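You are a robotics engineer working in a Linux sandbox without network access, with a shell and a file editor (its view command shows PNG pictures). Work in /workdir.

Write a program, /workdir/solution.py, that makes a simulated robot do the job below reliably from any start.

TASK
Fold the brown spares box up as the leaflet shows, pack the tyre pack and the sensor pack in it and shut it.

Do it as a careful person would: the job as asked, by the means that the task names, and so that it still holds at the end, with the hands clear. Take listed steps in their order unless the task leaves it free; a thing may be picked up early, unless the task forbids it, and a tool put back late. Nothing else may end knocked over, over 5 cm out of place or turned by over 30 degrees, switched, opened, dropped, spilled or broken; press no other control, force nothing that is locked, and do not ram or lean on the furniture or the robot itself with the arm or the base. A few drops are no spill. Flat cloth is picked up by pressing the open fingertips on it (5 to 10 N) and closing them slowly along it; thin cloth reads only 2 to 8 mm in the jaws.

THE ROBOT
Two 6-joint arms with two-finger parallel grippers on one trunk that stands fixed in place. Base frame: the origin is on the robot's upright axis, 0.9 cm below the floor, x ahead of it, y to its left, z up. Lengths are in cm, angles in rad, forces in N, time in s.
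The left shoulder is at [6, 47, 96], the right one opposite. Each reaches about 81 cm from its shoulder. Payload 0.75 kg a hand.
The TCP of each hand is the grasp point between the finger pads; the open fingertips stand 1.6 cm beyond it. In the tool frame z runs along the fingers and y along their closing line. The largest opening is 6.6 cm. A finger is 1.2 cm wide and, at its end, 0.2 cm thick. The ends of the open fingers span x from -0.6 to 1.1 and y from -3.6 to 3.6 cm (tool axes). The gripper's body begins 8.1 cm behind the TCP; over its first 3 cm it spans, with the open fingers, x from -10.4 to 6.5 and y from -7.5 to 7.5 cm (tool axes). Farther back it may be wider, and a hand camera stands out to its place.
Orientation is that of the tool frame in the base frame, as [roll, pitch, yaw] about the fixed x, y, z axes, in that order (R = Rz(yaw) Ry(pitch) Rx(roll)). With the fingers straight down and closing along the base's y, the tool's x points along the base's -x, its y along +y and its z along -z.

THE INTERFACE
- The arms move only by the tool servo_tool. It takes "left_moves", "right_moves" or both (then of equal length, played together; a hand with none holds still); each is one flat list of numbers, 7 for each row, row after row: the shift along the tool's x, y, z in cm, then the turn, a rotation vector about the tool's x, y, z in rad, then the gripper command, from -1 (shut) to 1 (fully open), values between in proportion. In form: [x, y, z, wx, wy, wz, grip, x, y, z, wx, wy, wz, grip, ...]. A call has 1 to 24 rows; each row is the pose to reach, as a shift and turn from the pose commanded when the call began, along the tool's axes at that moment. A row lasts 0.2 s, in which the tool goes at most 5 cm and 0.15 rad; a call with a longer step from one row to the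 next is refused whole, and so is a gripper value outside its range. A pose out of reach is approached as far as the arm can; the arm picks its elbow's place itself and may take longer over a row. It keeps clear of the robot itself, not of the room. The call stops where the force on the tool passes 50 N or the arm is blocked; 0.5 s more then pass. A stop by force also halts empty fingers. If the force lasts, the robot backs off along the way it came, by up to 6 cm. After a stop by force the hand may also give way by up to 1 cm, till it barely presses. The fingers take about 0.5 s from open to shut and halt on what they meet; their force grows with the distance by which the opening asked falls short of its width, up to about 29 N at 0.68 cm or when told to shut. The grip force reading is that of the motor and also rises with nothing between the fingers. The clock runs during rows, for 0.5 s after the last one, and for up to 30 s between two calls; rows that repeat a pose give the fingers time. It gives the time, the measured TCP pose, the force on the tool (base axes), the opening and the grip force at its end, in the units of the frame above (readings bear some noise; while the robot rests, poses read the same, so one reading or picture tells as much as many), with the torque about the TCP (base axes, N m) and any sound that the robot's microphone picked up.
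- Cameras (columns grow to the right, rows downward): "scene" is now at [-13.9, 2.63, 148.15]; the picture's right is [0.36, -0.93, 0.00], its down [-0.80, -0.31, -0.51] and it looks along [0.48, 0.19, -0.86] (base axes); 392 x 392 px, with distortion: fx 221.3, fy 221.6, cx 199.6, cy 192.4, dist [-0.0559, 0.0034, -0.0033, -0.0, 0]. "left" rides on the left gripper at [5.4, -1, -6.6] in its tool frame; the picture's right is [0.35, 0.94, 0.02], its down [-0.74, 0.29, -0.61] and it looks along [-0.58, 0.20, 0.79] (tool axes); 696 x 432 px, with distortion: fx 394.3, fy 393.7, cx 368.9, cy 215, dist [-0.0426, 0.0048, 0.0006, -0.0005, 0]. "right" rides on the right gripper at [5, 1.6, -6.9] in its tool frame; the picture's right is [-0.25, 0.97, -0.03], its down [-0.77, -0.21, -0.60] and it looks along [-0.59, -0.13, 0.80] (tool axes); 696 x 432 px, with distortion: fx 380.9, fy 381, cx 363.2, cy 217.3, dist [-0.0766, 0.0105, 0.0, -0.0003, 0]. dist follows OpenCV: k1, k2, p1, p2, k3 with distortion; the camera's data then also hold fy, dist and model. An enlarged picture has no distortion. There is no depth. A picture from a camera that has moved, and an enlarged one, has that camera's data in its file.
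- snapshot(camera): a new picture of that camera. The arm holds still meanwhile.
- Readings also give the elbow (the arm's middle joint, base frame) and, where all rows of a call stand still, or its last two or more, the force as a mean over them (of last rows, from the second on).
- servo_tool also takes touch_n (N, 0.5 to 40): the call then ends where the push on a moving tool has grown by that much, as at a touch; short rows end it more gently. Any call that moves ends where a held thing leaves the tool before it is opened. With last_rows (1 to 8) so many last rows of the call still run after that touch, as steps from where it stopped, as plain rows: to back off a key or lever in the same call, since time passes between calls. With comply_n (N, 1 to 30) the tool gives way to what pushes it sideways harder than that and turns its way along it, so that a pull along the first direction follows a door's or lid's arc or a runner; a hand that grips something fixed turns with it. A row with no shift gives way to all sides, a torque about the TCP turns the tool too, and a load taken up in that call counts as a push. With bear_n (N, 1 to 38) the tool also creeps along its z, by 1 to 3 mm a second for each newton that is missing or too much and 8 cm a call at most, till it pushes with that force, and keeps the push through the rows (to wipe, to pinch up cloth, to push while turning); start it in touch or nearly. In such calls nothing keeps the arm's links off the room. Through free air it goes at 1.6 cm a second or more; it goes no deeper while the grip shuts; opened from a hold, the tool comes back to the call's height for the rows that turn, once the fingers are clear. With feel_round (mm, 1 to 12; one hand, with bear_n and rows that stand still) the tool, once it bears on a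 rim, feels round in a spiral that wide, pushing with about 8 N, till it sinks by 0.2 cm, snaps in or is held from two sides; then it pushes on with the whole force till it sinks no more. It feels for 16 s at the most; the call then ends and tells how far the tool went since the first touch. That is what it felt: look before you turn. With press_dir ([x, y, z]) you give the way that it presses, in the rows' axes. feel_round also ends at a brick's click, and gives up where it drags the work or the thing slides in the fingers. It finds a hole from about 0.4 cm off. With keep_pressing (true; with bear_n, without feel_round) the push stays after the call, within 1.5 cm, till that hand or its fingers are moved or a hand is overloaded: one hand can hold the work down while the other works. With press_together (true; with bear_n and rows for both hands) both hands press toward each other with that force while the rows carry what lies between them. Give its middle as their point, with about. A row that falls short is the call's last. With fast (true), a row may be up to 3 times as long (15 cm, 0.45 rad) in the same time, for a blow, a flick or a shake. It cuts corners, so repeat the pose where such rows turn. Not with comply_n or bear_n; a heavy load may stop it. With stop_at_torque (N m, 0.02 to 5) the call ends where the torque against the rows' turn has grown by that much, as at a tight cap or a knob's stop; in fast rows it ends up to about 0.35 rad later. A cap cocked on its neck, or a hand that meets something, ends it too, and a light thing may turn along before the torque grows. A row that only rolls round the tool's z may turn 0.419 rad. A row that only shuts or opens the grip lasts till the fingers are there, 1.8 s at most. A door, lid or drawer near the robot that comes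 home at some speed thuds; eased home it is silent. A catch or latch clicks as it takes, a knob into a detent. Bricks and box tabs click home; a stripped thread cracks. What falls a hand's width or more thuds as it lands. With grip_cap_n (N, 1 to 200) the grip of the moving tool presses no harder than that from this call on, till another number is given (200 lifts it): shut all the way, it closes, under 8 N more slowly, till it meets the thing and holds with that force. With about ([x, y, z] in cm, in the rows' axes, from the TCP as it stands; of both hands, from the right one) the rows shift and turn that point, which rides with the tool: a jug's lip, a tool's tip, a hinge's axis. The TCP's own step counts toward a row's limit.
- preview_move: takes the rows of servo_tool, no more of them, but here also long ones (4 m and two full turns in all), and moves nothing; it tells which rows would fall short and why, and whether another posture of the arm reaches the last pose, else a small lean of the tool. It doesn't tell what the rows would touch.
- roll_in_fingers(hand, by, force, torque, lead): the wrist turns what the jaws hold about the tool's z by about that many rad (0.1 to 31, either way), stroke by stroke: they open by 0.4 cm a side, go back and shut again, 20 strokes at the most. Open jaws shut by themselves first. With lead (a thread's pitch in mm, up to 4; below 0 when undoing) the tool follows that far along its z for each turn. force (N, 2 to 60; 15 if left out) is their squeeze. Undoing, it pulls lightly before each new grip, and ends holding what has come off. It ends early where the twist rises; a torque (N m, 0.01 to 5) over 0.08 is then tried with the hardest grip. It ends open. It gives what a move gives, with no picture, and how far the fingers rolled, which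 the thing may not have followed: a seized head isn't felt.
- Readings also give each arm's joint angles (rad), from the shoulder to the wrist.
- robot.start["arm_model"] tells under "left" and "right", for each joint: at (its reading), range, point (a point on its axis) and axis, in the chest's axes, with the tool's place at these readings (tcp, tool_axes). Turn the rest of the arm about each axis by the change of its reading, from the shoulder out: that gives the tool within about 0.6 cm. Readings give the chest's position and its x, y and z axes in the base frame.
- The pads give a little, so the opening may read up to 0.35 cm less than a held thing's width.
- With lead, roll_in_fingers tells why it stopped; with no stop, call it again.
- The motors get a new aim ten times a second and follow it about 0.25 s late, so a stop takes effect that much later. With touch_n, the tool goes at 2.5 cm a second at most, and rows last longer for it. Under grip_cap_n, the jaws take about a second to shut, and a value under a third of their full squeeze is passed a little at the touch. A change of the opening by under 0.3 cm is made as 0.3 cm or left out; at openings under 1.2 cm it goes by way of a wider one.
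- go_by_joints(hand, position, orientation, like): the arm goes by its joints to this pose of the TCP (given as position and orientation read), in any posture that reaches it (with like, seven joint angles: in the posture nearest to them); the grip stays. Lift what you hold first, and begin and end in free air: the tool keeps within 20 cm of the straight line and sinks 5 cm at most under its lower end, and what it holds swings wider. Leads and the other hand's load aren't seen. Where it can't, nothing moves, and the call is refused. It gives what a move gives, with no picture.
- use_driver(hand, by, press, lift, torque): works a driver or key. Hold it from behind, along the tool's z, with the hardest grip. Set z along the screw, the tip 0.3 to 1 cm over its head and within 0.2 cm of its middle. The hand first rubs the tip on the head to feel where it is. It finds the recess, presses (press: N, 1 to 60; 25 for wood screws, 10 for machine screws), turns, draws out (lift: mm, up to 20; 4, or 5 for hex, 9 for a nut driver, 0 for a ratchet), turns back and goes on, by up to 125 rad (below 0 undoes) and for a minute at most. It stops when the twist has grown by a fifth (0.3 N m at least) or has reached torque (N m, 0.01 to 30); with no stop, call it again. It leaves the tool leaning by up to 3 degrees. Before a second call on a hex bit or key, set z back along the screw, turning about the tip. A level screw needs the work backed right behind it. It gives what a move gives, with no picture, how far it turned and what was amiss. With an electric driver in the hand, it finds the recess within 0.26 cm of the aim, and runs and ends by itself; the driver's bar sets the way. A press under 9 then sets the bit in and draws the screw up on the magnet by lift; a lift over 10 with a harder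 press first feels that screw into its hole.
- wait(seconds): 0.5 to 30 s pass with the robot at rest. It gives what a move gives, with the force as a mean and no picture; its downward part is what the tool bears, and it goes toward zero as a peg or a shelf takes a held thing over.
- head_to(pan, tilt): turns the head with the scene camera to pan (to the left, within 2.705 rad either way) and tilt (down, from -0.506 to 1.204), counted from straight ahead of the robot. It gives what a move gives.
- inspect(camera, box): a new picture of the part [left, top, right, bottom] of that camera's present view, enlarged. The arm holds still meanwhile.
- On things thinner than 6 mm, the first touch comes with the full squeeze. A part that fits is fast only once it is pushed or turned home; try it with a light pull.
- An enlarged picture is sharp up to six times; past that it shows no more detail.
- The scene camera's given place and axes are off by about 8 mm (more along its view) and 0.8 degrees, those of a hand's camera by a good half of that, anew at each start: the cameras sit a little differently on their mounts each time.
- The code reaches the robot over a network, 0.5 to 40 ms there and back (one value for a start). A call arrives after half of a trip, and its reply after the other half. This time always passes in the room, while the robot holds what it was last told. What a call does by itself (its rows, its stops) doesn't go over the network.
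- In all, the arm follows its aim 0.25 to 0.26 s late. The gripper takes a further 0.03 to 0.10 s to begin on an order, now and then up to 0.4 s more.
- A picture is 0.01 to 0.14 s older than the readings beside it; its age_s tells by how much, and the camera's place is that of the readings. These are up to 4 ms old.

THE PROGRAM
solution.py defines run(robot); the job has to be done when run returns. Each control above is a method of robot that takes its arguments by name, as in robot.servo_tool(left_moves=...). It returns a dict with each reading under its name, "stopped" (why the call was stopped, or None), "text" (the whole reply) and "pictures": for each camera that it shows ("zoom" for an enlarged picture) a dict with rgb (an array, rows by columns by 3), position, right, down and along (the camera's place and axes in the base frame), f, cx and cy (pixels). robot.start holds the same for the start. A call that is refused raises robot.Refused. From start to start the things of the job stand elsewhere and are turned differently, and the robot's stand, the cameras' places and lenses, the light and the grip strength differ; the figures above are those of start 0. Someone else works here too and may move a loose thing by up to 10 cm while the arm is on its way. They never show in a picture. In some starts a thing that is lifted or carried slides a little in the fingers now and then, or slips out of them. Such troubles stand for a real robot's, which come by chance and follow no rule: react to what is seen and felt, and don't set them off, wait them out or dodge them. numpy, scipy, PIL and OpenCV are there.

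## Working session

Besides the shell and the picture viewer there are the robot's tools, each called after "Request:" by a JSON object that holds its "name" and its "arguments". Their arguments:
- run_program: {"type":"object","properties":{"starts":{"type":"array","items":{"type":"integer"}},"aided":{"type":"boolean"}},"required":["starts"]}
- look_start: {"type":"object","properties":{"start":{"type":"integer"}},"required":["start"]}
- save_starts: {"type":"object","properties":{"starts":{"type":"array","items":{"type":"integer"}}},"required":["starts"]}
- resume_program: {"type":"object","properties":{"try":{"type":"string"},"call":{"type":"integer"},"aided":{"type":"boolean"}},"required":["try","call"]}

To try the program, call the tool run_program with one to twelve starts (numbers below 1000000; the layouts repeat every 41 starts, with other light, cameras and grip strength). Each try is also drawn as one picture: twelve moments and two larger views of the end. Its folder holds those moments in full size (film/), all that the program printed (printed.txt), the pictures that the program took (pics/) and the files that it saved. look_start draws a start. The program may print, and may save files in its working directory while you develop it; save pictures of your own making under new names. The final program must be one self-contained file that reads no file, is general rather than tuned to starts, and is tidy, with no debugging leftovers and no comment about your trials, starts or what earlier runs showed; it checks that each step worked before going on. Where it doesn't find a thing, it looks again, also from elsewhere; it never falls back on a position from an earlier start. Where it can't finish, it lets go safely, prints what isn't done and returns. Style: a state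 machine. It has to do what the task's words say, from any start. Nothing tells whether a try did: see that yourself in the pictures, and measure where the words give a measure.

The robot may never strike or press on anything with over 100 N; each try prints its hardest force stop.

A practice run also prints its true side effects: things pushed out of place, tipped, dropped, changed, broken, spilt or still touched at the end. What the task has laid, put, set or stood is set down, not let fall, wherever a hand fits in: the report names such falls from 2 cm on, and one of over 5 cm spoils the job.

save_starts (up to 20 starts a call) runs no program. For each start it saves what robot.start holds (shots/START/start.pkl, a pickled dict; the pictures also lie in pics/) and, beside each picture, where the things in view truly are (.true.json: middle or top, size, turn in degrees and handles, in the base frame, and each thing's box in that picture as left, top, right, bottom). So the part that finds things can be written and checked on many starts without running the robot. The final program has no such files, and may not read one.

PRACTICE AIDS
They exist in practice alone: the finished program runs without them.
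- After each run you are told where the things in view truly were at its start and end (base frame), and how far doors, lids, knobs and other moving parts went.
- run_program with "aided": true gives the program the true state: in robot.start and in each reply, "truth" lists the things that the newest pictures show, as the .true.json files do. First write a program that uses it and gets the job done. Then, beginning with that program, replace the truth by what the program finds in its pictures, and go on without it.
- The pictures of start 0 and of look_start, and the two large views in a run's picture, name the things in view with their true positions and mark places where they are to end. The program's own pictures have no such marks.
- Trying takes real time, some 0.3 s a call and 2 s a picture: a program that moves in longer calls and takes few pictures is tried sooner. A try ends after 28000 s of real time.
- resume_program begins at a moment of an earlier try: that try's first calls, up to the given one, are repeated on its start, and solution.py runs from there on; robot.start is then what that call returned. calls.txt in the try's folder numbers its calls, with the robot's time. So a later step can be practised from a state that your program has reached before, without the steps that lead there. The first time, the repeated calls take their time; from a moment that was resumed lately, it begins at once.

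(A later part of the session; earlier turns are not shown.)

Request:
{"name": "run_program", "arguments": {"starts": [70,111,152,193,151,84,125,219,61,62], "aided": true}}

```text
start 70: the program ran to its end; ended at 1325 s after 702 calls; force stops 0; side effects: sensor pack broken; picture: runs/162_start70/film.png
truly, at the start (base frame, cm): brown spares box middle [35.0, 19.4, 74.4], turned 40.0 degrees; tyre pack middle [42.0, -10.8, 75.1], turned 130.0 degrees; brown spares box inside top [34.9, 19.5, 74.5], turned 40.0 degrees; sensor pack middle [53.7, -2.1, 75.1], turned -39.0 degrees; brown spares box left front ear middle [33.7, 3.5, 74.4], turned to -0.0 degrees (shut 90.0, open 0.0); brown spares box right side middle [43.6, 26.7, 74.4], turned to -0.0 degrees (shut 90.0, open 0.0); brown spares box right back ear middle [36.3, 35.3, 74.4], turned to 0.0 degrees (shut 90.0, open 0.0); brown spares box right front ear middle [50.9, 18.2, 74.4], turned to -0.0 degrees (shut 90.0, open 0.0); brown spares box inner wall middle [46.2, 6.3, 74.4], turned to -0.0 degrees (shut 90.0, open 0.0); brown spares box back wall middle [27.6, 28.0, 74.4], turned to -0.0 degrees (shut 90.0, open 0.0); brown spares box wall top middle [44.3, 8.5, 74.4], turned to -0.0 degrees (shut 90.0, open 0.0); brown spares box front wall middle [42.3, 10.8, 74.4], turned to -0.0 degrees (shut 90.0, open 0.0); spares box leaflet middle [49.4, 55.4, 87.5], turned -42.0 degrees; brown spares box left side middle [26.4, 12.0, 74.4], turned to -0.0 degrees (shut 90.0, open 0.0); brown spares box right lid wing middle [28.2, 43.1, 74.4], turned to 0.0 degrees (shut 90.0, open 0.0); brown spares box lid middle [20.6, 36.2, 74.4], turned to 0.0 degrees (shut 90.0, open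 0.0)
truly, at the end (base frame, cm): brown spares box middle [41.4, -7.7, 74.4], turned -3.0 degrees; tyre pack middle [38.6, -7.5, 75.4], turned -94.0 degrees; brown spares box inside top [41.4, -7.5, 74.5], turned -3.0 degrees; spares box leaflet middle [49.4, 55.4, 87.5], turned -42.0 degrees; brown spares box wall top middle [40.9, -16.0, 79.7], turned to 85.8 degrees (shut 90.0, open 0.0); brown spares box left front ear middle [35.2, -15.7, 77.1], turned to 89.6 degrees (shut 90.0, open 0.0); brown spares box front wall middle [40.9, -16.4, 77.0], turned to 89.5 degrees (shut 90.0, open 0.0); brown spares box inner wall middle [40.9, -15.6, 77.1], turned to 93.4 degrees (shut 90.0, open 0.0); brown spares box lid flap middle [40.9, -15.2, 77.5], turned to 87.6 degrees (shut 90.0, open 0.0); brown spares box right front ear middle [46.6, -16.3, 77.1], turned to 89.6 degrees (shut 90.0, open 0.0)
truly, parts that move: brown spares box left front ear turns from 90 (shut) to 0 (open) degrees: -0 at the start, -27.9 to 146 on the way, 89.6 at the end; brown spares box right side turns from 90 (shut) to 0 (open) degrees: -0 at the start, -0 to 142.7 on the way, 89.3 at the end; brown spares box right back ear turns from 90 (shut) to 0 (open) degrees: 0 at the start, -18.2 to 152.9 on the way, 89.8 at the end; brown spares box right front ear turns from 90 (shut) to 0 (open) degrees: -0 at the start, -18.2 to 141.7 on the way, 89.6 at the end; brown spares box inner wall turns from 90 (shut) to 0 (open) degrees: -0 at the start, -0 to 114.4 on the way, 93.4 at the end; brown spares box back wall turns from 90 (shut) to 0 (open) degrees: -0 at the start, -2.4 to 90.5 on the way, 87.7 at the end; brown spares box wall top turns from 90 (shut) to 0 (open) degrees: -0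 at the start, -0 to 98.9 on the way, 85.8 at the end; brown spares box front wall turns from 90 (shut) to 0 (open) degrees: -0 at the start, -0 to 92.2 on the way, 89.5 at the end

start 111: the program ran to its end; ended at 1593 s after 867 calls; force stops 0; side effects: none; picture: runs/162_start111/film.png
truly, at the start (base frame, cm): brown spares box middle [35.0, 19.4, 74.4], turned 40.0 degrees; tyre pack middle [42.0, -10.8, 75.1], turned 130.0 degrees; brown spares box inside top [34.9, 19.5, 74.5], turned 40.0 degrees; sensor pack middle [53.7, -2.1, 75.1], turned -39.0 degrees; brown spares box left side middle [26.4, 12.0, 74.4], turned to -0.0 degrees (shut 90.0, open 0.0); brown spares box back wall middle [27.6, 28.0, 74.4], turned to -0.0 degrees (shut 90.0, open 0.0); brown spares box left front ear middle [33.7, 3.5, 74.4], turned to -0.0 degrees (shut 90.0, open 0.0); brown spares box front wall middle [42.3, 10.8, 74.4], turned to -0.0 degrees (shut 90.0, open 0.0); brown spares box right side middle [43.6, 26.7, 74.4], turned to -0.0 degrees (shut 90.0, open 0.0); brown spares box wall top middle [44.3, 8.5, 74.4], turned to -0.0 degrees (shut 90.0, open 0.0); brown spares box right back ear middle [36.3, 35.3, 74.4], turned to 0.0 degrees (shut 90.0, open 0.0); brown spares box inner wall middle [46.2, 6.2, 74.4], turned to -0.0 degrees (shut 90.0, open 0.0); brown spares box lid middle [20.6, 36.2, 74.4], turned to 0.0 degrees (shut 90.0, open 0.0); brown spares box right front ear middle [50.9, 18.1, 74.4], turned to -0.0 degrees (shut 90.0, open 0.0); brown spares box right lid wing middle [28.2, 43.1, 74.4], turned to 0.0 degrees (shut 90.0, open 0.0); brown spares box lid flap middle [13.9, 44.1, 74.4], turned to 0.0 degrees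 (shut 90.0, open 0.0)
truly, at the end (base frame, cm): brown spares box middle [39.8, -1.6, 74.4], turned 11.0 degrees; tyre pack middle [36.8, -1.6, 75.4], turned -81.0 degrees; brown spares box inside top [39.8, -1.5, 74.5], turned 11.0 degrees; spares box leaflet middle [49.4, 55.4, 87.5], turned -42.0 degrees
truly, parts that move: brown spares box left side turns from 90 (shut) to 0 (open) degrees: -0 at the start, -0 to 150 on the way, 89.2 at the end; brown spares box back wall turns from 90 (shut) to 0 (open) degrees: -0 at the start, -2.3 to 90.6 on the way, 88.2 at the end; brown spares box left front ear turns from 90 (shut) to 0 (open) degrees: -0 at the start, -41.5 to 147.6 on the way, 89.6 at the end; brown spares box front wall turns from 90 (shut) to 0 (open) degrees: -0 at the start, -0 to 91.8 on the way, 89.5 at the end; brown spares box right side turns from 90 (shut) to 0 (open) degrees: -0 at the start, -0 to 144.2 on the way, 89.2 at the end; brown spares box wall top turns from 90 (shut) to 0 (open) degrees: -0 at the start, -0.1 to 98.9 on the way, 85.7 at the end; brown spares box right back ear turns from 90 (shut) to 0 (open) degrees: 0 at the start, -22.2 to 156.5 on the way, 89.6 at the end; brown spares box inner wall turns from 90 (shut) to 0 (open) degrees: -0 at the start, -0 to 110.9 on the way, 93.5 at the end

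start 152: the program ran to its end; ended at 1295 s after 683 calls; force stops 0; side effects: none; picture: runs/162_start152/film.png
truly, at the start (base frame, cm): brown spares box middle [35.0, 19.4, 74.4], turned 40.0 degrees; tyre pack middle [42.0, -10.8, 75.1], turned 130.0 degrees; brown spares box inside top [34.9, 19.5, 74.5], turned 40.0 degrees; sensor pack middle [53.7, -2.1, 75.1], turned -39.0 degrees; brown spares box back wall middle [27.6, 28.0, 74.4], turned to -0.0 degrees (shut 90.0, open 0.0); brown spares box right side middle [43.6, 26.7, 74.4], turned to -0.0 degrees (shut 90.0, open 0.0); brown spares box right back ear middle [36.3, 35.3, 74.4], turned to 0.0 degrees (shut 90.0, open 0.0); brown spares box left side middle [26.4, 12.0, 74.4], turned to -0.0 degrees (shut 90.0, open 0.0); brown spares box front wall middle [42.3, 10.8, 74.4], turned to -0.0 degrees (shut 90.0, open 0.0); brown spares box right front ear middle [50.9, 18.1, 74.4], turned to -0.0 degrees (shut 90.0, open 0.0); brown spares box wall top middle [44.3, 8.5, 74.4], turned to -0.0 degrees (shut 90.0, open 0.0); brown spares box left front ear middle [33.7, 3.5, 74.4], turned to -0.0 degrees (shut 90.0, open 0.0); brown spares box lid middle [20.6, 36.2, 74.4], turned to 0.0 degrees (shut 90.0, open 0.0); brown spares box inner wall middle [46.2, 6.2, 74.4], turned to -0.0 degrees (shut 90.0, open 0.0); brown spares box right lid wing middle [28.2, 43.1, 74.4], turned to 0.0 degrees (shut 90.0, open 0.0); spares box leaflet middle [49.4, 55.4, 87.5], turned -42.0 degrees
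truly, at the end (base frame, cm): brown spares box middle [40.6, -6.4, 74.4], turned 2.0 degrees; tyre pack middle [37.6, -6.5, 75.4], turned 92.0 degrees; brown spares box inside top [40.6, -6.2, 74.5], turned 2.0 degrees; sensor pack middle [43.6, -6.2, 75.4], turned 92.0 degrees; spares box leaflet middle [49.4, 55.4, 87.5], turned -42.0 degrees; brown spares box wall top middle [40.8, -14.7, 79.7], turned to 88.1 degrees (shut 90.0, open 0.0); brown spares box left front ear middle [35.0, -14.9, 77.1], turned to 89.6 degrees (shut 90.0, open 0.0); brown spares box front wall middle [40.8, -15.0, 77.0], turned to 89.5 degrees (shut 90.0, open 0.0); brown spares box inner wall middle [40.8, -14.3, 77.1], turned to 91.1 degrees (shut 90.0, open 0.0); brown spares box lid flap middle [40.8, -13.9, 77.6], turned to 87.8 degrees (shut 90.0, open 0.0)
truly, parts that move: brown spares box back wall turns from 90 (shut) to 0 (open) degrees: -0 at the start, -2.2 to 90.5 on the way, 87.6 at the end; brown spares box right side turns from 90 (shut) to 0 (open) degrees: -0 at the start, -0 to 142.1 on the way, 89.2 at the end; brown spares box right back ear turns from 90 (shut) to 0 (open) degrees: 0 at the start, -16.2 to 153.3 on the way, 89.5 at the end; brown spares box left side turns from 90 (shut) to 0 (open) degrees: -0 at the start, -0 to 146.8 on the way, 89.2 at the end; brown spares box front wall turns from 90 (shut) to 0 (open) degrees: -0 at the start, -0 to 91.4 on the way, 89.5 at the end; brown spares box right front ear turns from 90 (shut) to 0 (open) degrees: -0 at the start, -16.3 to 138 on the way, 89.6 at the end; brown spares box wall top turns from 90 (shut) to 0 (open) degrees: -0 at the start, -0 to 98.1 on the way, 88.1 at the end; brown spares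 box left front ear turns from 90 (shut) to 0 (open) degrees: -0 at the start, -27.9 to 149.9 on the way, 89.6 at the end

start 193: the program ran to its end; ended at 1349 s after 727 calls; force stops 0; side effects: none; picture: runs/162_start193/film.png
truly, at the start (base frame, cm): brown spares box middle [35.0, 19.4, 74.4], turned 40.0 degrees; tyre pack middle [42.0, -10.8, 75.1], turned 130.0 degrees; brown spares box inside top [34.9, 19.5, 74.5], turned 40.0 degrees; sensor pack middle [53.7, -2.1, 75.1], turned -39.0 degrees; brown spares box right side middle [43.6, 26.7, 74.4], turned to -0.0 degrees (shut 90.0, open 0.0); brown spares box back wall middle [27.6, 28.0, 74.4], turned to -0.0 degrees (shut 90.0, open 0.0); brown spares box right back ear middle [36.3, 35.3, 74.4], turned to 0.0 degrees (shut 90.0, open 0.0); brown spares box front wall middle [42.3, 10.8, 74.4], turned to -0.0 degrees (shut 90.0, open 0.0); brown spares box left side middle [26.4, 12.0, 74.4], turned to -0.0 degrees (shut 90.0, open 0.0); brown spares box right front ear middle [50.9, 18.1, 74.4], turned to -0.0 degrees (shut 90.0, open 0.0); brown spares box wall top middle [44.3, 8.5, 74.4], turned to -0.0 degrees (shut 90.0, open 0.0); brown spares box left front ear middle [33.7, 3.5, 74.4], turned to -0.0 degrees (shut 90.0, open 0.0); brown spares box inner wall middle [46.2, 6.2, 74.4], turned to -0.0 degrees (shut 90.0, open 0.0); brown spares box lid middle [20.6, 36.2, 74.4], turned to 0.0 degrees (shut 90.0, open 0.0); brown spares box right lid wing middle [28.2, 43.1, 74.4], turned to 0.0 degrees (shut 90.0, open 0.0); spares box leaflet middle [49.4, 55.4, 87.5], turned -42.0 degrees
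truly, at the end (base frame, cm): brown spares box middle [39.9, -4.6, 74.4], turned -2.0 degrees; tyre pack middle [36.8, -4.5, 75.4], turned 87.0 degrees; brown spares box inside top [39.9, -4.4, 74.5], turned -2.0 degrees; spares box leaflet middle [49.4, 55.4, 87.5], turned -42.0 degrees; brown spares box wall top middle [39.7, -12.9, 79.7], turned to 86.9 degrees (shut 90.0, open 0.0); brown spares box left front ear middle [33.9, -12.7, 77.1], turned to 89.6 degrees (shut 90.0, open 0.0); brown spares box front wall middle [39.6, -13.2, 77.0], turned to 89.5 degrees (shut 90.0, open 0.0); brown spares box inner wall middle [39.7, -12.5, 77.1], turned to 92.3 degrees (shut 90.0, open 0.0)
truly, parts that move: brown spares box right side turns from 90 (shut) to 0 (open) degrees: -0 at the start, -0 to 142.8 on the way, 89.2 at the end; brown spares box back wall turns from 90 (shut) to 0 (open) degrees: -0 at the start, -3.5 to 90.6 on the way, 88.3 at the end; brown spares box right back ear turns from 90 (shut) to 0 (open) degrees: 0 at the start, -18.2 to 156.1 on the way, 90.7 at the end; brown spares box front wall turns from 90 (shut) to 0 (open) degrees: -0 at the start, -0 to 91.5 on the way, 89.5 at the end; brown spares box left side turns from 90 (shut) to 0 (open) degrees: -0 at the start, -0 to 146.6 on the way, 89.2 at the end; brown spares box right front ear turns from 90 (shut) to 0 (open) degrees: -0 at the start, -18.3 to 142.3 on the way, 89.6 at the end; brown spares box wall top turns from 90 (shut) to 0 (open) degrees: -0 at the start, -0 to 97.9 on the way, 86.9 at the end; brown spares box left front ear turns from 90 (shut) to 0 (open) degrees: -0 at the start, -27.9 to 146 on the way, 89.6 at the end

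start 151: the program ran to its end; ended at 1356 s after 703 calls; force stops 0; side effects: none; picture: runs/162_start151/film.png
truly, at the start (base frame, cm): brown spares box middle [29.6, 6.2, 73.6], turned 24.0 degrees; tyre pack middle [32.1, -24.0, 74.4], turned 92.0 degrees; brown spares box inside top [29.5, 6.4, 73.8], turned 24.0 degrees; sensor pack middle [35.5, -35.8, 74.4], turned -83.0 degrees; brown spares box right side middle [39.9, 10.8, 73.6], turned to -0.0 degrees (shut 90.0, open 0.0); brown spares box front wall middle [34.2, -4.1, 73.6], turned to -0.0 degrees (shut 90.0, open 0.0); brown spares box right front ear middle [44.5, 0.5, 73.6], turned to -0.0 degrees (shut 90.0, open 0.0); brown spares box wall top middle [35.4, -6.9, 73.6], turned to -0.0 degrees (shut 90.0, open 0.0); brown spares box inner wall middle [36.6, -9.6, 73.6], turned to -0.0 degrees (shut 90.0, open 0.0); spares box leaflet middle [57.8, 10.7, 86.7], turned -88.0 degrees; brown spares box back wall middle [25.0, 16.6, 73.6], turned to -0.0 degrees (shut 90.0, open 0.0); brown spares box left side middle [19.2, 1.6, 73.6], turned to 0.0 degrees (shut 90.0, open 0.0); brown spares box right back ear middle [35.4, 21.1, 73.6], turned to 0.0 degrees (shut 90.0, open 0.0); brown spares box left front ear middle [23.8, -8.7, 73.6], turned to -0.0 degrees (shut 90.0, open 0.0); brown spares box lid middle [20.6, 26.4, 73.6], turned to -0.0 degrees (shut 90.0, open 0.0); brown spares box right lid wing middle [29.9, 30.9, 73.6], turned to 0.0 degrees (shut 90.0, open 0.0)
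truly, at the end (base frame, cm): brown spares box middle [38.0, -10.6, 73.6], turned 0.0 degrees; brown spares box inside top [38.0, -10.5, 73.8], turned 0.0 degrees; brown spares box wall top middle [38.0, -19.0, 79.0], turned to 85.7 degrees (shut 90.0, open 0.0); brown spares box left front ear middle [32.2, -19.0, 76.3], turned to 89.6 degrees (shut 90.0, open 0.0); brown spares box front wall middle [38.0, -19.3, 76.3], turned to 89.5 degrees (shut 90.0, open 0.0); brown spares box inner wall middle [38.0, -18.6, 76.4], turned to 93.5 degrees (shut 90.0, open 0.0); brown spares box lid flap middle [38.0, -18.2, 76.8], turned to 88.8 degrees (shut 90.0, open 0.0); brown spares box right front ear middle [43.8, -18.9, 76.3], turned to 89.6 degrees (shut 90.0, open 0.0)
truly, parts that move: brown spares box right side turns from 90 (shut) to 0 (open) degrees: -0 at the start, -0 to 143.1 on the way, 89.2 at the end; brown spares box front wall turns from 90 (shut) to 0 (open) degrees: -0 at the start, -0.2 to 92.1 on the way, 89.5 at the end; brown spares box right front ear turns from 90 (shut) to 0 (open) degrees: -0 at the start, -19.3 to 139.8 on the way, 89.6 at the end; brown spares box wall top turns from 90 (shut) to 0 (open) degrees: -0 at the start, -0 to 98.5 on the way, 85.7 at the end; brown spares box inner wall turns from 90 (shut) to 0 (open) degrees: -0 at the start, -0 to 112.6 on the way, 93.5 at the end; brown spares box back wall turns from 90 (shut) to 0 (open) degrees: -0 at the start, -3.4 to 90.6 on the way, 88.7 at the end; brown spares box left side turns from 90 (shut) to 0 (open) degrees: 0 at the start, 0 to 146.6 on the way, 89.2 at the end; brown spares box right back ear turns from 90 (shut) to 0 (open) degrees: 0 at the start, -19.3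 to 156.5 on the way, 93.1 at the end

start 84: the program ran to its end; ended at 1445 s after 773 calls; force stops 2, the hardest at 50 N; side effects: none; picture: runs/162_start84/film.png
truly, at the start (base frame, cm): brown spares box middle [30.7, 18.8, 75.0], turned 6.0 degrees; tyre pack middle [48.1, -8.4, 75.7], turned 109.0 degrees; brown spares box inside top [30.7, 18.9, 75.2], turned 6.0 degrees; sensor pack middle [36.5, -4.9, 75.8], turned 66.0 degrees; brown spares box back wall middle [29.6, 30.0, 75.0], turned to -0.0 degrees (shut 90.0, open 0.0); brown spares box right back ear middle [40.8, 31.1, 75.0], turned to 0.0 degrees (shut 90.0, open 0.0); brown spares box right side middle [42.0, 19.9, 75.0], turned to -0.0 degrees (shut 90.0, open 0.0); brown spares box lid middle [28.4, 40.8, 75.0], turned to 0.0 degrees (shut 90.0, open 0.0); brown spares box right lid wing middle [38.6, 42.2, 75.0], turned to 0.0 degrees (shut 90.0, open 0.0); spares box leaflet middle [60.7, 25.9, 88.1], turned -86.0 degrees; brown spares box inner wall middle [32.5, 1.6, 75.0], turned to -0.0 degrees (shut 90.0, open 0.0); brown spares box left side middle [19.5, 17.6, 75.0], turned to -0.0 degrees (shut 90.0, open 0.0); brown spares box wall top middle [32.2, 4.5, 75.0], turned to -0.0 degrees (shut 90.0, open 0.0); brown spares box front wall middle [31.9, 7.5, 75.0], turned to -0.0 degrees (shut 90.0, open 0.0); brown spares box right front ear middle [43.1, 8.7, 75.0], turned to -0.0 degrees (shut 90.0, open 0.0); brown spares box left front ear middle [20.7, 6.4, 75.0], turned to -0.0 degrees (shut 90.0, open 0.0)
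truly, at the end (base frame, cm): brown spares box middle [35.7, -8.6, 75.0], turned -7.0 degrees; tyre pack middle [33.0, -8.0, 76.0], turned 82.0 degrees; brown spares box inside top [35.7, -8.4, 75.2], turned -7.0 degrees; brown spares box wall top middle [34.7, -16.9, 80.4], turned to 86.2 degrees (shut 90.0, open 0.0); brown spares box front wall middle [34.7, -17.2, 77.7], turned to 89.5 degrees (shut 90.0, open 0.0); brown spares box right front ear middle [40.4, -17.6, 77.7], turned to 89.6 degrees (shut 90.0, open 0.0); brown spares box inner wall middle [34.7, -16.5, 77.8], turned to 93.0 degrees (shut 90.0, open 0.0); brown spares box lid flap middle [34.8, -16.0, 78.1], turned to 87.2 degrees (shut 90.0, open 0.0); brown spares box left front ear middle [29.0, -16.2, 77.7], turned to 89.6 degrees (shut 90.0, open 0.0); spares box leaflet middle [60.7, 25.9, 88.1], turned -86.0 degrees
truly, parts that move: brown spares box back wall turns from 90 (shut) to 0 (open) degrees: -0 at the start, -2.3 to 90.5 on the way, 87.7 at the end; brown spares box right back ear turns from 90 (shut) to 0 (open) degrees: 0 at the start, -8.1 to 153.6 on the way, 89.6 at the end; brown spares box right side turns from 90 (shut) to 0 (open) degrees: -0 at the start, -0 to 138.6 on the way, 89.3 at the end; brown spares box lid turns from 90 (shut) to 0 (open) degrees: 0 at the start, 0 to 92.5 on the way, 92.5 at the end; brown spares box right lid wing turns from 90 (shut) to 0 (open) degrees: 0 at the start, 0 to 161.5 on the way, 95.9 at the end; brown spares box inner wall turns from 90 (shut) to 0 (open) degrees: -0 at the start, -0 to 112.2 on the way, 93 at the end; brown spares box left side turns from 90 (shut) to 0 (open) degrees: -0 at the start, -0 to 147.1 on the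 way, 89.3 at the end; brown spares box wall top turns from 90 (shut) to 0 (open) degrees: -0 at the start, -0 to 98.5 on the way, 86.2 at the end

start 125: the program ran to its end; ended at 1505 s after 809 calls; force stops 0; side effects: none; picture: runs/162_start125/film.png
truly, at the start (base frame, cm): brown spares box middle [30.7, 18.8, 75.0], turned 6.0 degrees; tyre pack middle [48.1, -8.4, 75.7], turned 109.0 degrees; brown spares box inside top [30.7, 18.9, 75.2], turned 6.0 degrees; sensor pack middle [36.5, -4.9, 75.8], turned 66.0 degrees; brown spares box back wall middle [29.6, 30.0, 75.0], turned to -0.0 degrees (shut 90.0, open 0.0); brown spares box right back ear middle [40.8, 31.1, 75.0], turned to 0.0 degrees (shut 90.0, open 0.0); brown spares box inner wall middle [32.5, 1.6, 75.0], turned to -0.0 degrees (shut 90.0, open 0.0); brown spares box lid middle [28.4, 40.8, 75.0], turned to 0.0 degrees (shut 90.0, open 0.0); brown spares box right lid wing middle [38.6, 42.2, 75.0], turned to 0.0 degrees (shut 90.0, open 0.0); brown spares box wall top middle [32.2, 4.5, 75.0], turned to -0.0 degrees (shut 90.0, open 0.0); brown spares box right side middle [42.0, 19.9, 75.0], turned to -0.0 degrees (shut 90.0, open 0.0); brown spares box front wall middle [31.9, 7.5, 75.0], turned to -0.0 degrees (shut 90.0, open 0.0); brown spares box right front ear middle [43.1, 8.7, 75.0], turned to -0.0 degrees (shut 90.0, open 0.0); spares box leaflet middle [60.7, 25.9, 88.1], turned -86.0 degrees; brown spares box left front ear middle [20.7, 6.4, 75.0], turned to -0.0 degrees (shut 90.0, open 0.0); brown spares box left side middle [19.5, 17.6, 75.0], turned to -0.0 degrees (shut 90.0, open 0.0)
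truly, at the end (base frame, cm): brown spares box middle [39.6, -8.3, 75.0], turned 0.0 degrees; tyre pack middle [36.9, -8.2, 76.0], turned 88.0 degrees; brown spares box inside top [39.6, -8.2, 75.2], turned 0.0 degrees; brown spares box wall top middle [39.6, -16.7, 80.4], turned to 87.2 degrees (shut 90.0, open 0.0); brown spares box front wall middle [39.6, -17.0, 77.7], turned to 89.5 degrees (shut 90.0, open 0.0); brown spares box inner wall middle [39.6, -16.3, 77.8], turned to 92.0 degrees (shut 90.0, open 0.0); spares box leaflet middle [60.7, 25.9, 88.1], turned -86.0 degrees; brown spares box lid flap middle [39.6, -15.9, 78.3], turned to 88.2 degrees (shut 90.0, open 0.0); brown spares box right front ear middle [45.3, -16.7, 77.7], turned to 89.6 degrees (shut 90.0, open 0.0)
truly, parts that move: brown spares box back wall turns from 90 (shut) to 0 (open) degrees: -0 at the start, -2.5 to 90.5 on the way, 87.9 at the end; brown spares box right back ear turns from 90 (shut) to 0 (open) degrees: 0 at the start, -12.3 to 148.4 on the way, 89.5 at the end; brown spares box inner wall turns from 90 (shut) to 0 (open) degrees: -0 at the start, -0 to 111 on the way, 92 at the end; brown spares box lid turns from 90 (shut) to 0 (open) degrees: 0 at the start, 0 to 91.5 on the way, 91.5 at the end; brown spares box right lid wing turns from 90 (shut) to 0 (open) degrees: 0 at the start, 0 to 165.8 on the way, 98.6 at the end; brown spares box wall top turns from 90 (shut) to 0 (open) degrees: -0 at the start, -0 to 98.5 on the way, 87.2 at the end; brown spares box right side turns from 90 (shut) to 0 (open) degrees: -0 at the start, -0 to 140.6 on the way, 89.2 at the end; brown spares box front wall turns from 90 (shut) to 0 (open) degrees: -0 at the start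, -0 to 90.6 on the way, 89.5 at the end

start 219: the program ran to its end; ended at 1488 s after 791 calls; force stops 0; side effects: none; picture: runs/162_start219/film.png
truly, at the start (base frame, cm): brown spares box middle [35.5, 11.8, 73.5], turned -8.0 degrees; tyre pack middle [54.0, -3.7, 74.2], turned 147.0 degrees; brown spares box inside top [35.6, 11.9, 73.6], turned -8.0 degrees; sensor pack middle [29.5, -18.6, 74.2], turned -178.0 degrees; brown spares box inner wall middle [33.1, -5.3, 73.5], turned to -0.0 degrees (shut 90.0, open 0.0); brown spares box wall top middle [33.6, -2.4, 73.5], turned to -0.0 degrees (shut 90.0, open 0.0); brown spares box front wall middle [34.0, 0.6, 73.5], turned to -0.0 degrees (shut 90.0, open 0.0); brown spares box right front ear middle [45.2, -0.9, 73.5], turned to -0.0 degrees (shut 90.0, open 0.0); brown spares box left side middle [24.3, 13.4, 73.5], turned to -0.0 degrees (shut 90.0, open 0.0); brown spares box left back ear middle [25.9, 24.5, 73.5], turned to 0.0 degrees (shut 90.0, open 0.0); brown spares box back wall middle [37.1, 23.0, 73.5], turned to -0.0 degrees (shut 90.0, open 0.0); brown spares box left front ear middle [22.8, 2.2, 73.5], turned to -0.0 degrees (shut 90.0, open 0.0); brown spares box left lid wing middle [28.5, 35.5, 73.5], turned to 0.0 degrees (shut 90.0, open 0.0); brown spares box lid middle [38.6, 33.7, 73.5], turned to 0.0 degrees (shut 90.0, open 0.0); brown spares box right side middle [46.8, 10.2, 73.5], turned to -0.0 degrees (shut 90.0, open 0.0); brown spares box right back ear middle [48.3, 21.3, 73.5], turned to 0.0 degrees (shut 90.0, open 0.0)
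truly, at the end (base frame, cm): brown spares box middle [38.0, -7.4, 73.5], turned 0.0 degrees; tyre pack middle [35.1, -7.8, 74.5], turned -92.0 degrees; brown spares box inside top [38.0, -7.3, 73.6], turned 0.0 degrees; brown spares box wall top middle [37.9, -15.8, 78.9], turned to 77.4 degrees (shut 90.0, open 0.0); brown spares box front wall middle [37.9, -16.1, 76.1], turned to 89.6 degrees (shut 90.0, open 0.0); brown spares box inner wall middle [37.9, -15.4, 76.3], turned to 101.6 degrees (shut 90.0, open 0.0); brown spares box lid flap middle [37.9, -15.0, 76.6], turned to 89.3 degrees (shut 90.0, open 0.0)
truly, parts that move: brown spares box inner wall turns from 90 (shut) to 0 (open) degrees: -0 at the start, -0 to 114.9 on the way, 101.6 at the end; brown spares box wall top turns from 90 (shut) to 0 (open) degrees: -0 at the start, -0 to 94.7 on the way, 77.4 at the end; brown spares box front wall turns from 90 (shut) to 0 (open) degrees: -0 at the start, -0 to 92.7 on the way, 89.6 at the end; brown spares box right front ear turns from 90 (shut) to 0 (open) degrees: -0 at the start, -21.1 to 139.8 on the way, 89.6 at the end; brown spares box left side turns from 90 (shut) to 0 (open) degrees: -0 at the start, -0 to 146.8 on the way, 89.2 at the end; brown spares box left back ear turns from 90 (shut) to 0 (open) degrees: 0 at the start, -27.9 to 158.5 on the way, 89.6 at the end; brown spares box back wall turns from 90 (shut) to 0 (open) degrees: -0 at the start, -2.4 to 90.5 on the way, 89.3 at the end; brown spares box left front ear turns from 90 (shut) to 0 (open) degrees: -0 at the start, -27.9 to 148.2 on the way, 89.6 at the end

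start 61: the program ran to its end; ended at 1332 s after 693 calls; force stops 0; side effects: none; picture: runs/162_start61/film.png
truly, at the start (base frame, cm): brown spares box middle [46.8, 6.4, 74.7], turned 15.0 degrees; tyre pack middle [41.2, -22.8, 75.5], turned -135.0 degrees; brown spares box inside top [46.8, 6.5, 74.9], turned 15.0 degrees; sensor pack middle [36.6, -13.8, 75.5], turned -15.0 degrees; brown spares box left back ear middle [33.0, 14.4, 74.7], turned to 0.0 degrees (shut 90.0, open 0.0); brown spares box left lid wing middle [31.2, 25.5, 74.7], turned to 0.0 degrees (shut 90.0, open 0.0); brown spares box left side middle [35.9, 3.5, 74.7], turned to -0.0 degrees (shut 90.0, open 0.0); brown spares box back wall middle [43.9, 17.3, 74.7], turned to -0.0 degrees (shut 90.0, open 0.0); brown spares box left front ear middle [38.7, -7.4, 74.7], turned to -0.0 degrees (shut 90.0, open 0.0); brown spares box lid middle [41.2, 27.8, 74.7], turned to 0.0 degrees (shut 90.0, open 0.0); brown spares box inner wall middle [51.2, -10.3, 74.7], turned to -0.0 degrees (shut 90.0, open 0.0); brown spares box wall top middle [50.4, -7.5, 74.7], turned to -0.0 degrees (shut 90.0, open 0.0); brown spares box front wall middle [49.7, -4.6, 74.7], turned to -0.0 degrees (shut 90.0, open 0.0); brown spares box right back ear middle [54.9, 20.1, 74.7], turned to 0.0 degrees (shut 90.0, open 0.0); brown spares box lid flap middle [38.6, 37.8, 74.7], turned to 0.0 degrees (shut 90.0, open 0.0); brown spares box right lid wing middle [51.0, 30.7, 74.7], turned to 0.0 degrees (shut 90.0, open 0.0)
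truly, at the end (base frame, cm): brown spares box middle [39.7, -7.4, 74.7], turned -1.0 degrees; brown spares box wall top middle [39.6, -15.7, 80.1], turned to 84.7 degrees (shut 90.0, open 0.0); brown spares box front wall middle [39.6, -16.1, 77.4], turned to 89.5 degrees (shut 90.0, open 0.0); brown spares box inner wall middle [39.6, -15.3, 77.5], turned to 94.5 degrees (shut 90.0, open 0.0); brown spares box lid flap middle [39.6, -14.9, 78.2], turned to 88.5 degrees (shut 90.0, open 0.0)
truly, parts that move: brown spares box left back ear turns from 90 (shut) to 0 (open) degrees: 0 at the start, -23.9 to 157.2 on the way, 90.9 at the end; brown spares box left lid wing turns from 90 (shut) to 0 (open) degrees: 0 at the start, 0 to 154.8 on the way, 91.9 at the end; brown spares box left side turns from 90 (shut) to 0 (open) degrees: -0 at the start, -0 to 144.8 on the way, 89.1 at the end; brown spares box back wall turns from 90 (shut) to 0 (open) degrees: -0 at the start, -2.1 to 90.6 on the way, 87.8 at the end; brown spares box left front ear turns from 90 (shut) to 0 (open) degrees: -0 at the start, -23.9 to 147.3 on the way, 89.6 at the end; brown spares box lid turns from 90 (shut) to 0 (open) degrees: 0 at the start, 0 to 91.1 on the way, 91.1 at the end; brown spares box inner wall turns from 90 (shut) to 0 (open) degrees: -0 at the start, -0 to 114.4 on the way, 94.5 at the end; brown spares box wall top turns from 90 (shut) to 0 (open) degrees: -0 at the start, -0 to 94.5 on the way, 84.7 at the end

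start 62: the program ran to its end; ended at 1167 s after 606 calls; force stops 0; side effects: none; picture: runs/162_start62/film.png
truly, at the start (base frame, cm): brown spares box middle [34.5, 15.0, 74.6], turned 7.0 degrees; tyre pack middle [37.8, -24.2, 75.4], turned -149.0 degrees; brown spares box inside top [34.5, 15.2, 74.8], turned 7.0 degrees; sensor pack middle [52.2, -17.1, 75.3], turned -148.0 degrees; brown spares box right side middle [45.7, 16.5, 74.6], turned to -0.0 degrees (shut 90.0, open 0.0); brown spares box back wall middle [33.0, 26.2, 74.6], turned to -0.0 degrees (shut 90.0, open 0.0); brown spares box right back ear middle [44.2, 27.6, 74.6], turned to 0.0 degrees (shut 90.0, open 0.0); brown spares box front wall middle [35.9, 3.8, 74.6], turned to -0.0 degrees (shut 90.0, open 0.0); brown spares box left side middle [23.3, 13.5, 74.6], turned to -0.0 degrees (shut 90.0, open 0.0); brown spares box right front ear middle [47.1, 5.3, 74.6], turned to -0.0 degrees (shut 90.0, open 0.0); brown spares box wall top middle [36.3, 0.8, 74.6], turned to -0.0 degrees (shut 90.0, open 0.0); brown spares box left back ear middle [21.8, 24.7, 74.6], turned to 0.0 degrees (shut 90.0, open 0.0); brown spares box inner wall middle [36.7, -2.1, 74.6], turned to -0.0 degrees (shut 90.0, open 0.0); brown spares box left front ear middle [24.7, 2.4, 74.6], turned to -0.0 degrees (shut 90.0, open 0.0); brown spares box lid middle [31.6, 36.9, 74.6], turned to 0.0 degrees (shut 90.0, open 0.0); brown spares box right lid wing middle [41.7, 38.6, 74.6], turned to 0.0 degrees (shut 90.0, open 0.0)
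truly, at the end (base frame, cm): brown spares box middle [39.5, -5.7, 74.6], turned -7.0 degrees; brown spares box inside top [39.5, -5.5, 74.8], turned -7.0 degrees; brown spares box wall top middle [38.5, -14.0, 79.9], turned to 88.9 degrees (shut 90.0, open 0.0); brown spares box front wall middle [38.4, -14.3, 77.3], turned to 89.5 degrees (shut 90.0, open 0.0); brown spares box left front ear middle [32.8, -13.3, 77.3], turned to 89.6 degrees (shut 90.0, open 0.0); brown spares box inner wall middle [38.5, -13.6, 77.3], turned to 90.4 degrees (shut 90.0, open 0.0); brown spares box lid flap middle [38.6, -13.2, 77.7], turned to 89.0 degrees (shut 90.0, open 0.0); brown spares box right front ear middle [44.2, -14.7, 77.3], turned to 89.6 degrees (shut 90.0, open 0.0)
truly, parts that move: brown spares box right side turns from 90 (shut) to 0 (open) degrees: -0 at the start, -0 to 142 on the way, 89.2 at the end; brown spares box back wall turns from 90 (shut) to 0 (open) degrees: -0 at the start, -3.2 to 90.5 on the way, 88.9 at the end; brown spares box right back ear turns from 90 (shut) to 0 (open) degrees: 0 at the start, -16.1 to 149.7 on the way, 89.5 at the end; brown spares box front wall turns from 90 (shut) to 0 (open) degrees: -0 at the start, -0 to 91.5 on the way, 89.5 at the end; brown spares box left side turns from 90 (shut) to 0 (open) degrees: -0 at the start, -0 to 145.8 on the way, 89.2 at the end; brown spares box right front ear turns from 90 (shut) to 0 (open) degrees: -0 at the start, -16.2 to 139 on the way, 89.6 at the end; brown spares box wall top turns from 90 (shut) to 0 (open) degrees: -0 at the start, -0 to 98.5 on the way, 88.9 at the end; brown spares box left back ear turns from 90 (shut) to 0 (open) degrees: 0 at the start, -26.6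 to 155.4 on the way, 90 at the end
```

```bash
cd /workdir; dev/o 10 0 >/dev/null; dev/z 162; grep -v "The box" /tmp/sim_all.txt; cut -c1-200 runs/162_start70/out.txt; cat runs/162_start70/printed.txt | head
```

```text
162_start111 ct cs cs sh sh sh sh ct5- lid sh sh fsl sh nsl !#344MSG"righthandoutofreach,approachedas sh fs ns nbe fbe nfe ffe sh sh ffe fwl front roll roll lock !click,click fw nbe sh nw sh lid bwl flap bw pt ps {#810 pack: the sensor pack has moved} ps ps shut {#867 The box is folded, packed and shut.} NF {#867 sim 1589 real 1824 cpu 193}
162_start125 ct cs sh ct6- sh ct6- lid fsl sh nsl sh fs ns nbe fbe fbe nfe {#477 fold: the box has moved} nfe ffe fst fwl front roll lock !click,click fw nbe sh nw lid bwl flap bw pt ps shut {#809 The box is folded, packed and shut.} NF {#809 sim 1502 real 1727 cpu 189}
162_start151 cs ct sh sh ct6- lid sh fsl sh nsl sh fs sh ns nbe fbe nfe ffe fwl front roll lock !click,click fw sh nbe nw lid bwl flap bw pt ps shut {#703 The box is folded, packed and shut.} NF {#703 sim 1352 real 1568 cpu 163}
162_start152 ct cs cs sh sh ct5- lid fsl sh nsl sh fs ns nbe fbe nfe ffe sh fwl front roll !click,click lock fw nw nbe lid bwl flap bw pt ps shut {#683 The box is folded, packed and shut.} NF {#683 sim 1292 real 1576 cpu 160}
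162_start193 ct cs cs sh sh ct5- lid fsl sh nsl sh fs ns nbe fbe nfe ffe sh fwl sh front roll !click,click lock nwl fw sh nw nbe lid bwl flap bw pt ps shut {#727 The box is folded, packed and shut.} NF {#727 sim 1346 real 1583 cpu 168}
162_start219 cs ct ct sh sh ct6- lid fsl sh nsl sh fs sh ns nbe fbe nfe ffe fwl front roll roll lock !click,click sh nwl fwl nbe fw sh nw lid bwl flap bw pt ps shut {#791 The box is folded, packed and shut.} NF {#791 sim 1484 real 1725 cpu 178}
162_start61 ct cs sh ct4- lid sh fsl nsl fs ns nbe fbe nfe ffe fwl front roll roll lock !click,click nbe nwl fw nw lid bwl flap bw pt {#639 pack: the tyre pack has moved} pt ps shut {#693 The box is folded, packed and shut.} NF {#693 sim 1329 real 1539 cpu 154}
162_start62 ct cs sh ct4- lid fsl sh nsl fs ns nbe fbe nfe ffe fwl front roll !click,click lock fw nw lid bwl flap bw pt ps shut {#606 The box is folded, packed and shut.} NF {#606 sim 1164 real 1331 cpu 140}
162_start70 {#18 one view is left out: the left hand has no clear way} ct cs cs sh sh ct5- lid fsl sh nsl sh fs ns nbe fbe nfe ffe sh fwl sh front roll !click,click lock fw sh nbe nw lid bwl flap bw pt ps !crack shut {#702 The box is folded, packed and shut.} NF {#702 sim 1322 real 1579 cpu 166}
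162_start84 ct cs sh ct6- lid sh fsl sh nsl sh fs sh ns nbe fbe nfe ffe fwl front roll {#463 fold: stopped in row 3 (left hand): the force on the tool passed its limit at 50 N} sh roll {#494 fold: stopped in row 6 (left hand): the force on the tool passed its limit at 50 N} sh roll !click,click lock fw sh nw sh nbe nw lid bwl flap bw pt ps shut {#773 The box is folded, packed and shut.} NF {#773 sim 1442 real 1621 cpu 180}
14 1 92s CAL Ct [32 -6 0]rt CAL l Rs Cs [41 -26 0] nsl [39 -10 12] fs [36 -6 -6] nw P P NEG:shut:-0.3
n 36 bad, shifts, clears, cals [0.03 3.28 2.14 1.94]
#18 one view is left out: the left hand has no clear way
#78 cal [ 0.16 -0.   -0.09  0.79]
#78 leaflet [43. 49.] 48
#83 at 35.2 19.4 41 > clear t[ 42. -10.]
#98 > clear s[54. -2.]
#108 > clear s[45. -9.]
#123 > shift 38 -2 12
#140 at 36.7 2.0 15 > shift 38 -2 12
#157 at 38.2 -3.7 11 > calibrate t[ 53. -23.]
#230 cal [ 0.31  0.13 -0.12  0.57]
#230 leaflet [43. 48.] 48
#233 > lid
#255 LID=31 at 38.4 -4.2 10 > far side lift
#274 fS=40(32) fW=26(20) > shift 40 -4 -6
#286 at 40.1 -4.0 -7 > near side lift
#304 nS=28(33) nW=19 LID=26 > shift 42 10 0
#316 at 41.7 6.2 -2 > far side
#332 fS=86 fB=-6 fF=-6 > near side
#348 nS=86 nB=-13 nF=-12 > near back ear
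#364 nS=82 nB=92 > far back ear
#380 fS=81 fB=91 > near front ear
#396 nF=87 > far front ear
#412 nS=78 fF=87(83) > shift 40 -6 6
#429 at 40.7 -7.1 1 > front wall lift
#447 FW=20 > shift 40 -6 6
#459 at 39.8 -6.1 6 > front
#478 fB=95(91) FW=25 WT=55 > roll
#505   MSG ['heard: click, click']
#512 nS=90 fS=87 nB=90 fF=84(90) FW=88 WT=80 IW=98 LID=30 > lock
#522 WT=110(91) IW=98(89) > far wing
#538 nB=87(77) fW=98 LID=8 at 39.9 -5.9 7 > shift 41 -8 0
#548 at 41.5 -7.6 -0 > near back ear
#566 nB=101(97) at 41.5 -7.0 -1 > near wing
#582 fB=100(91) nW=95 BW=-4 > lid
#598 LID=36(32) > back wall lift
#615 nF=92 BW=25 LID=29 ERR[-0.06  0.09 -1.15] > flap
#636 WT=107(86) IW=94 FL=59 BW=14 at 41.8 -6.8 -3 > back wall
#654 BW=45 LID=33 > pack t[ 54. -24.]
#667 nF=96(90) fF=93(90) > pack s[ 62. -15.]
#672   MSG ['heard: crack']
#680 > shut
#702 The box is folded, packed and shut.
#702 nB=101(90) FL=89 BW=89 LID=92 at 41.7 -7.3 -3 > None False
#702 sim 1322 real 1579 cpu 166
```

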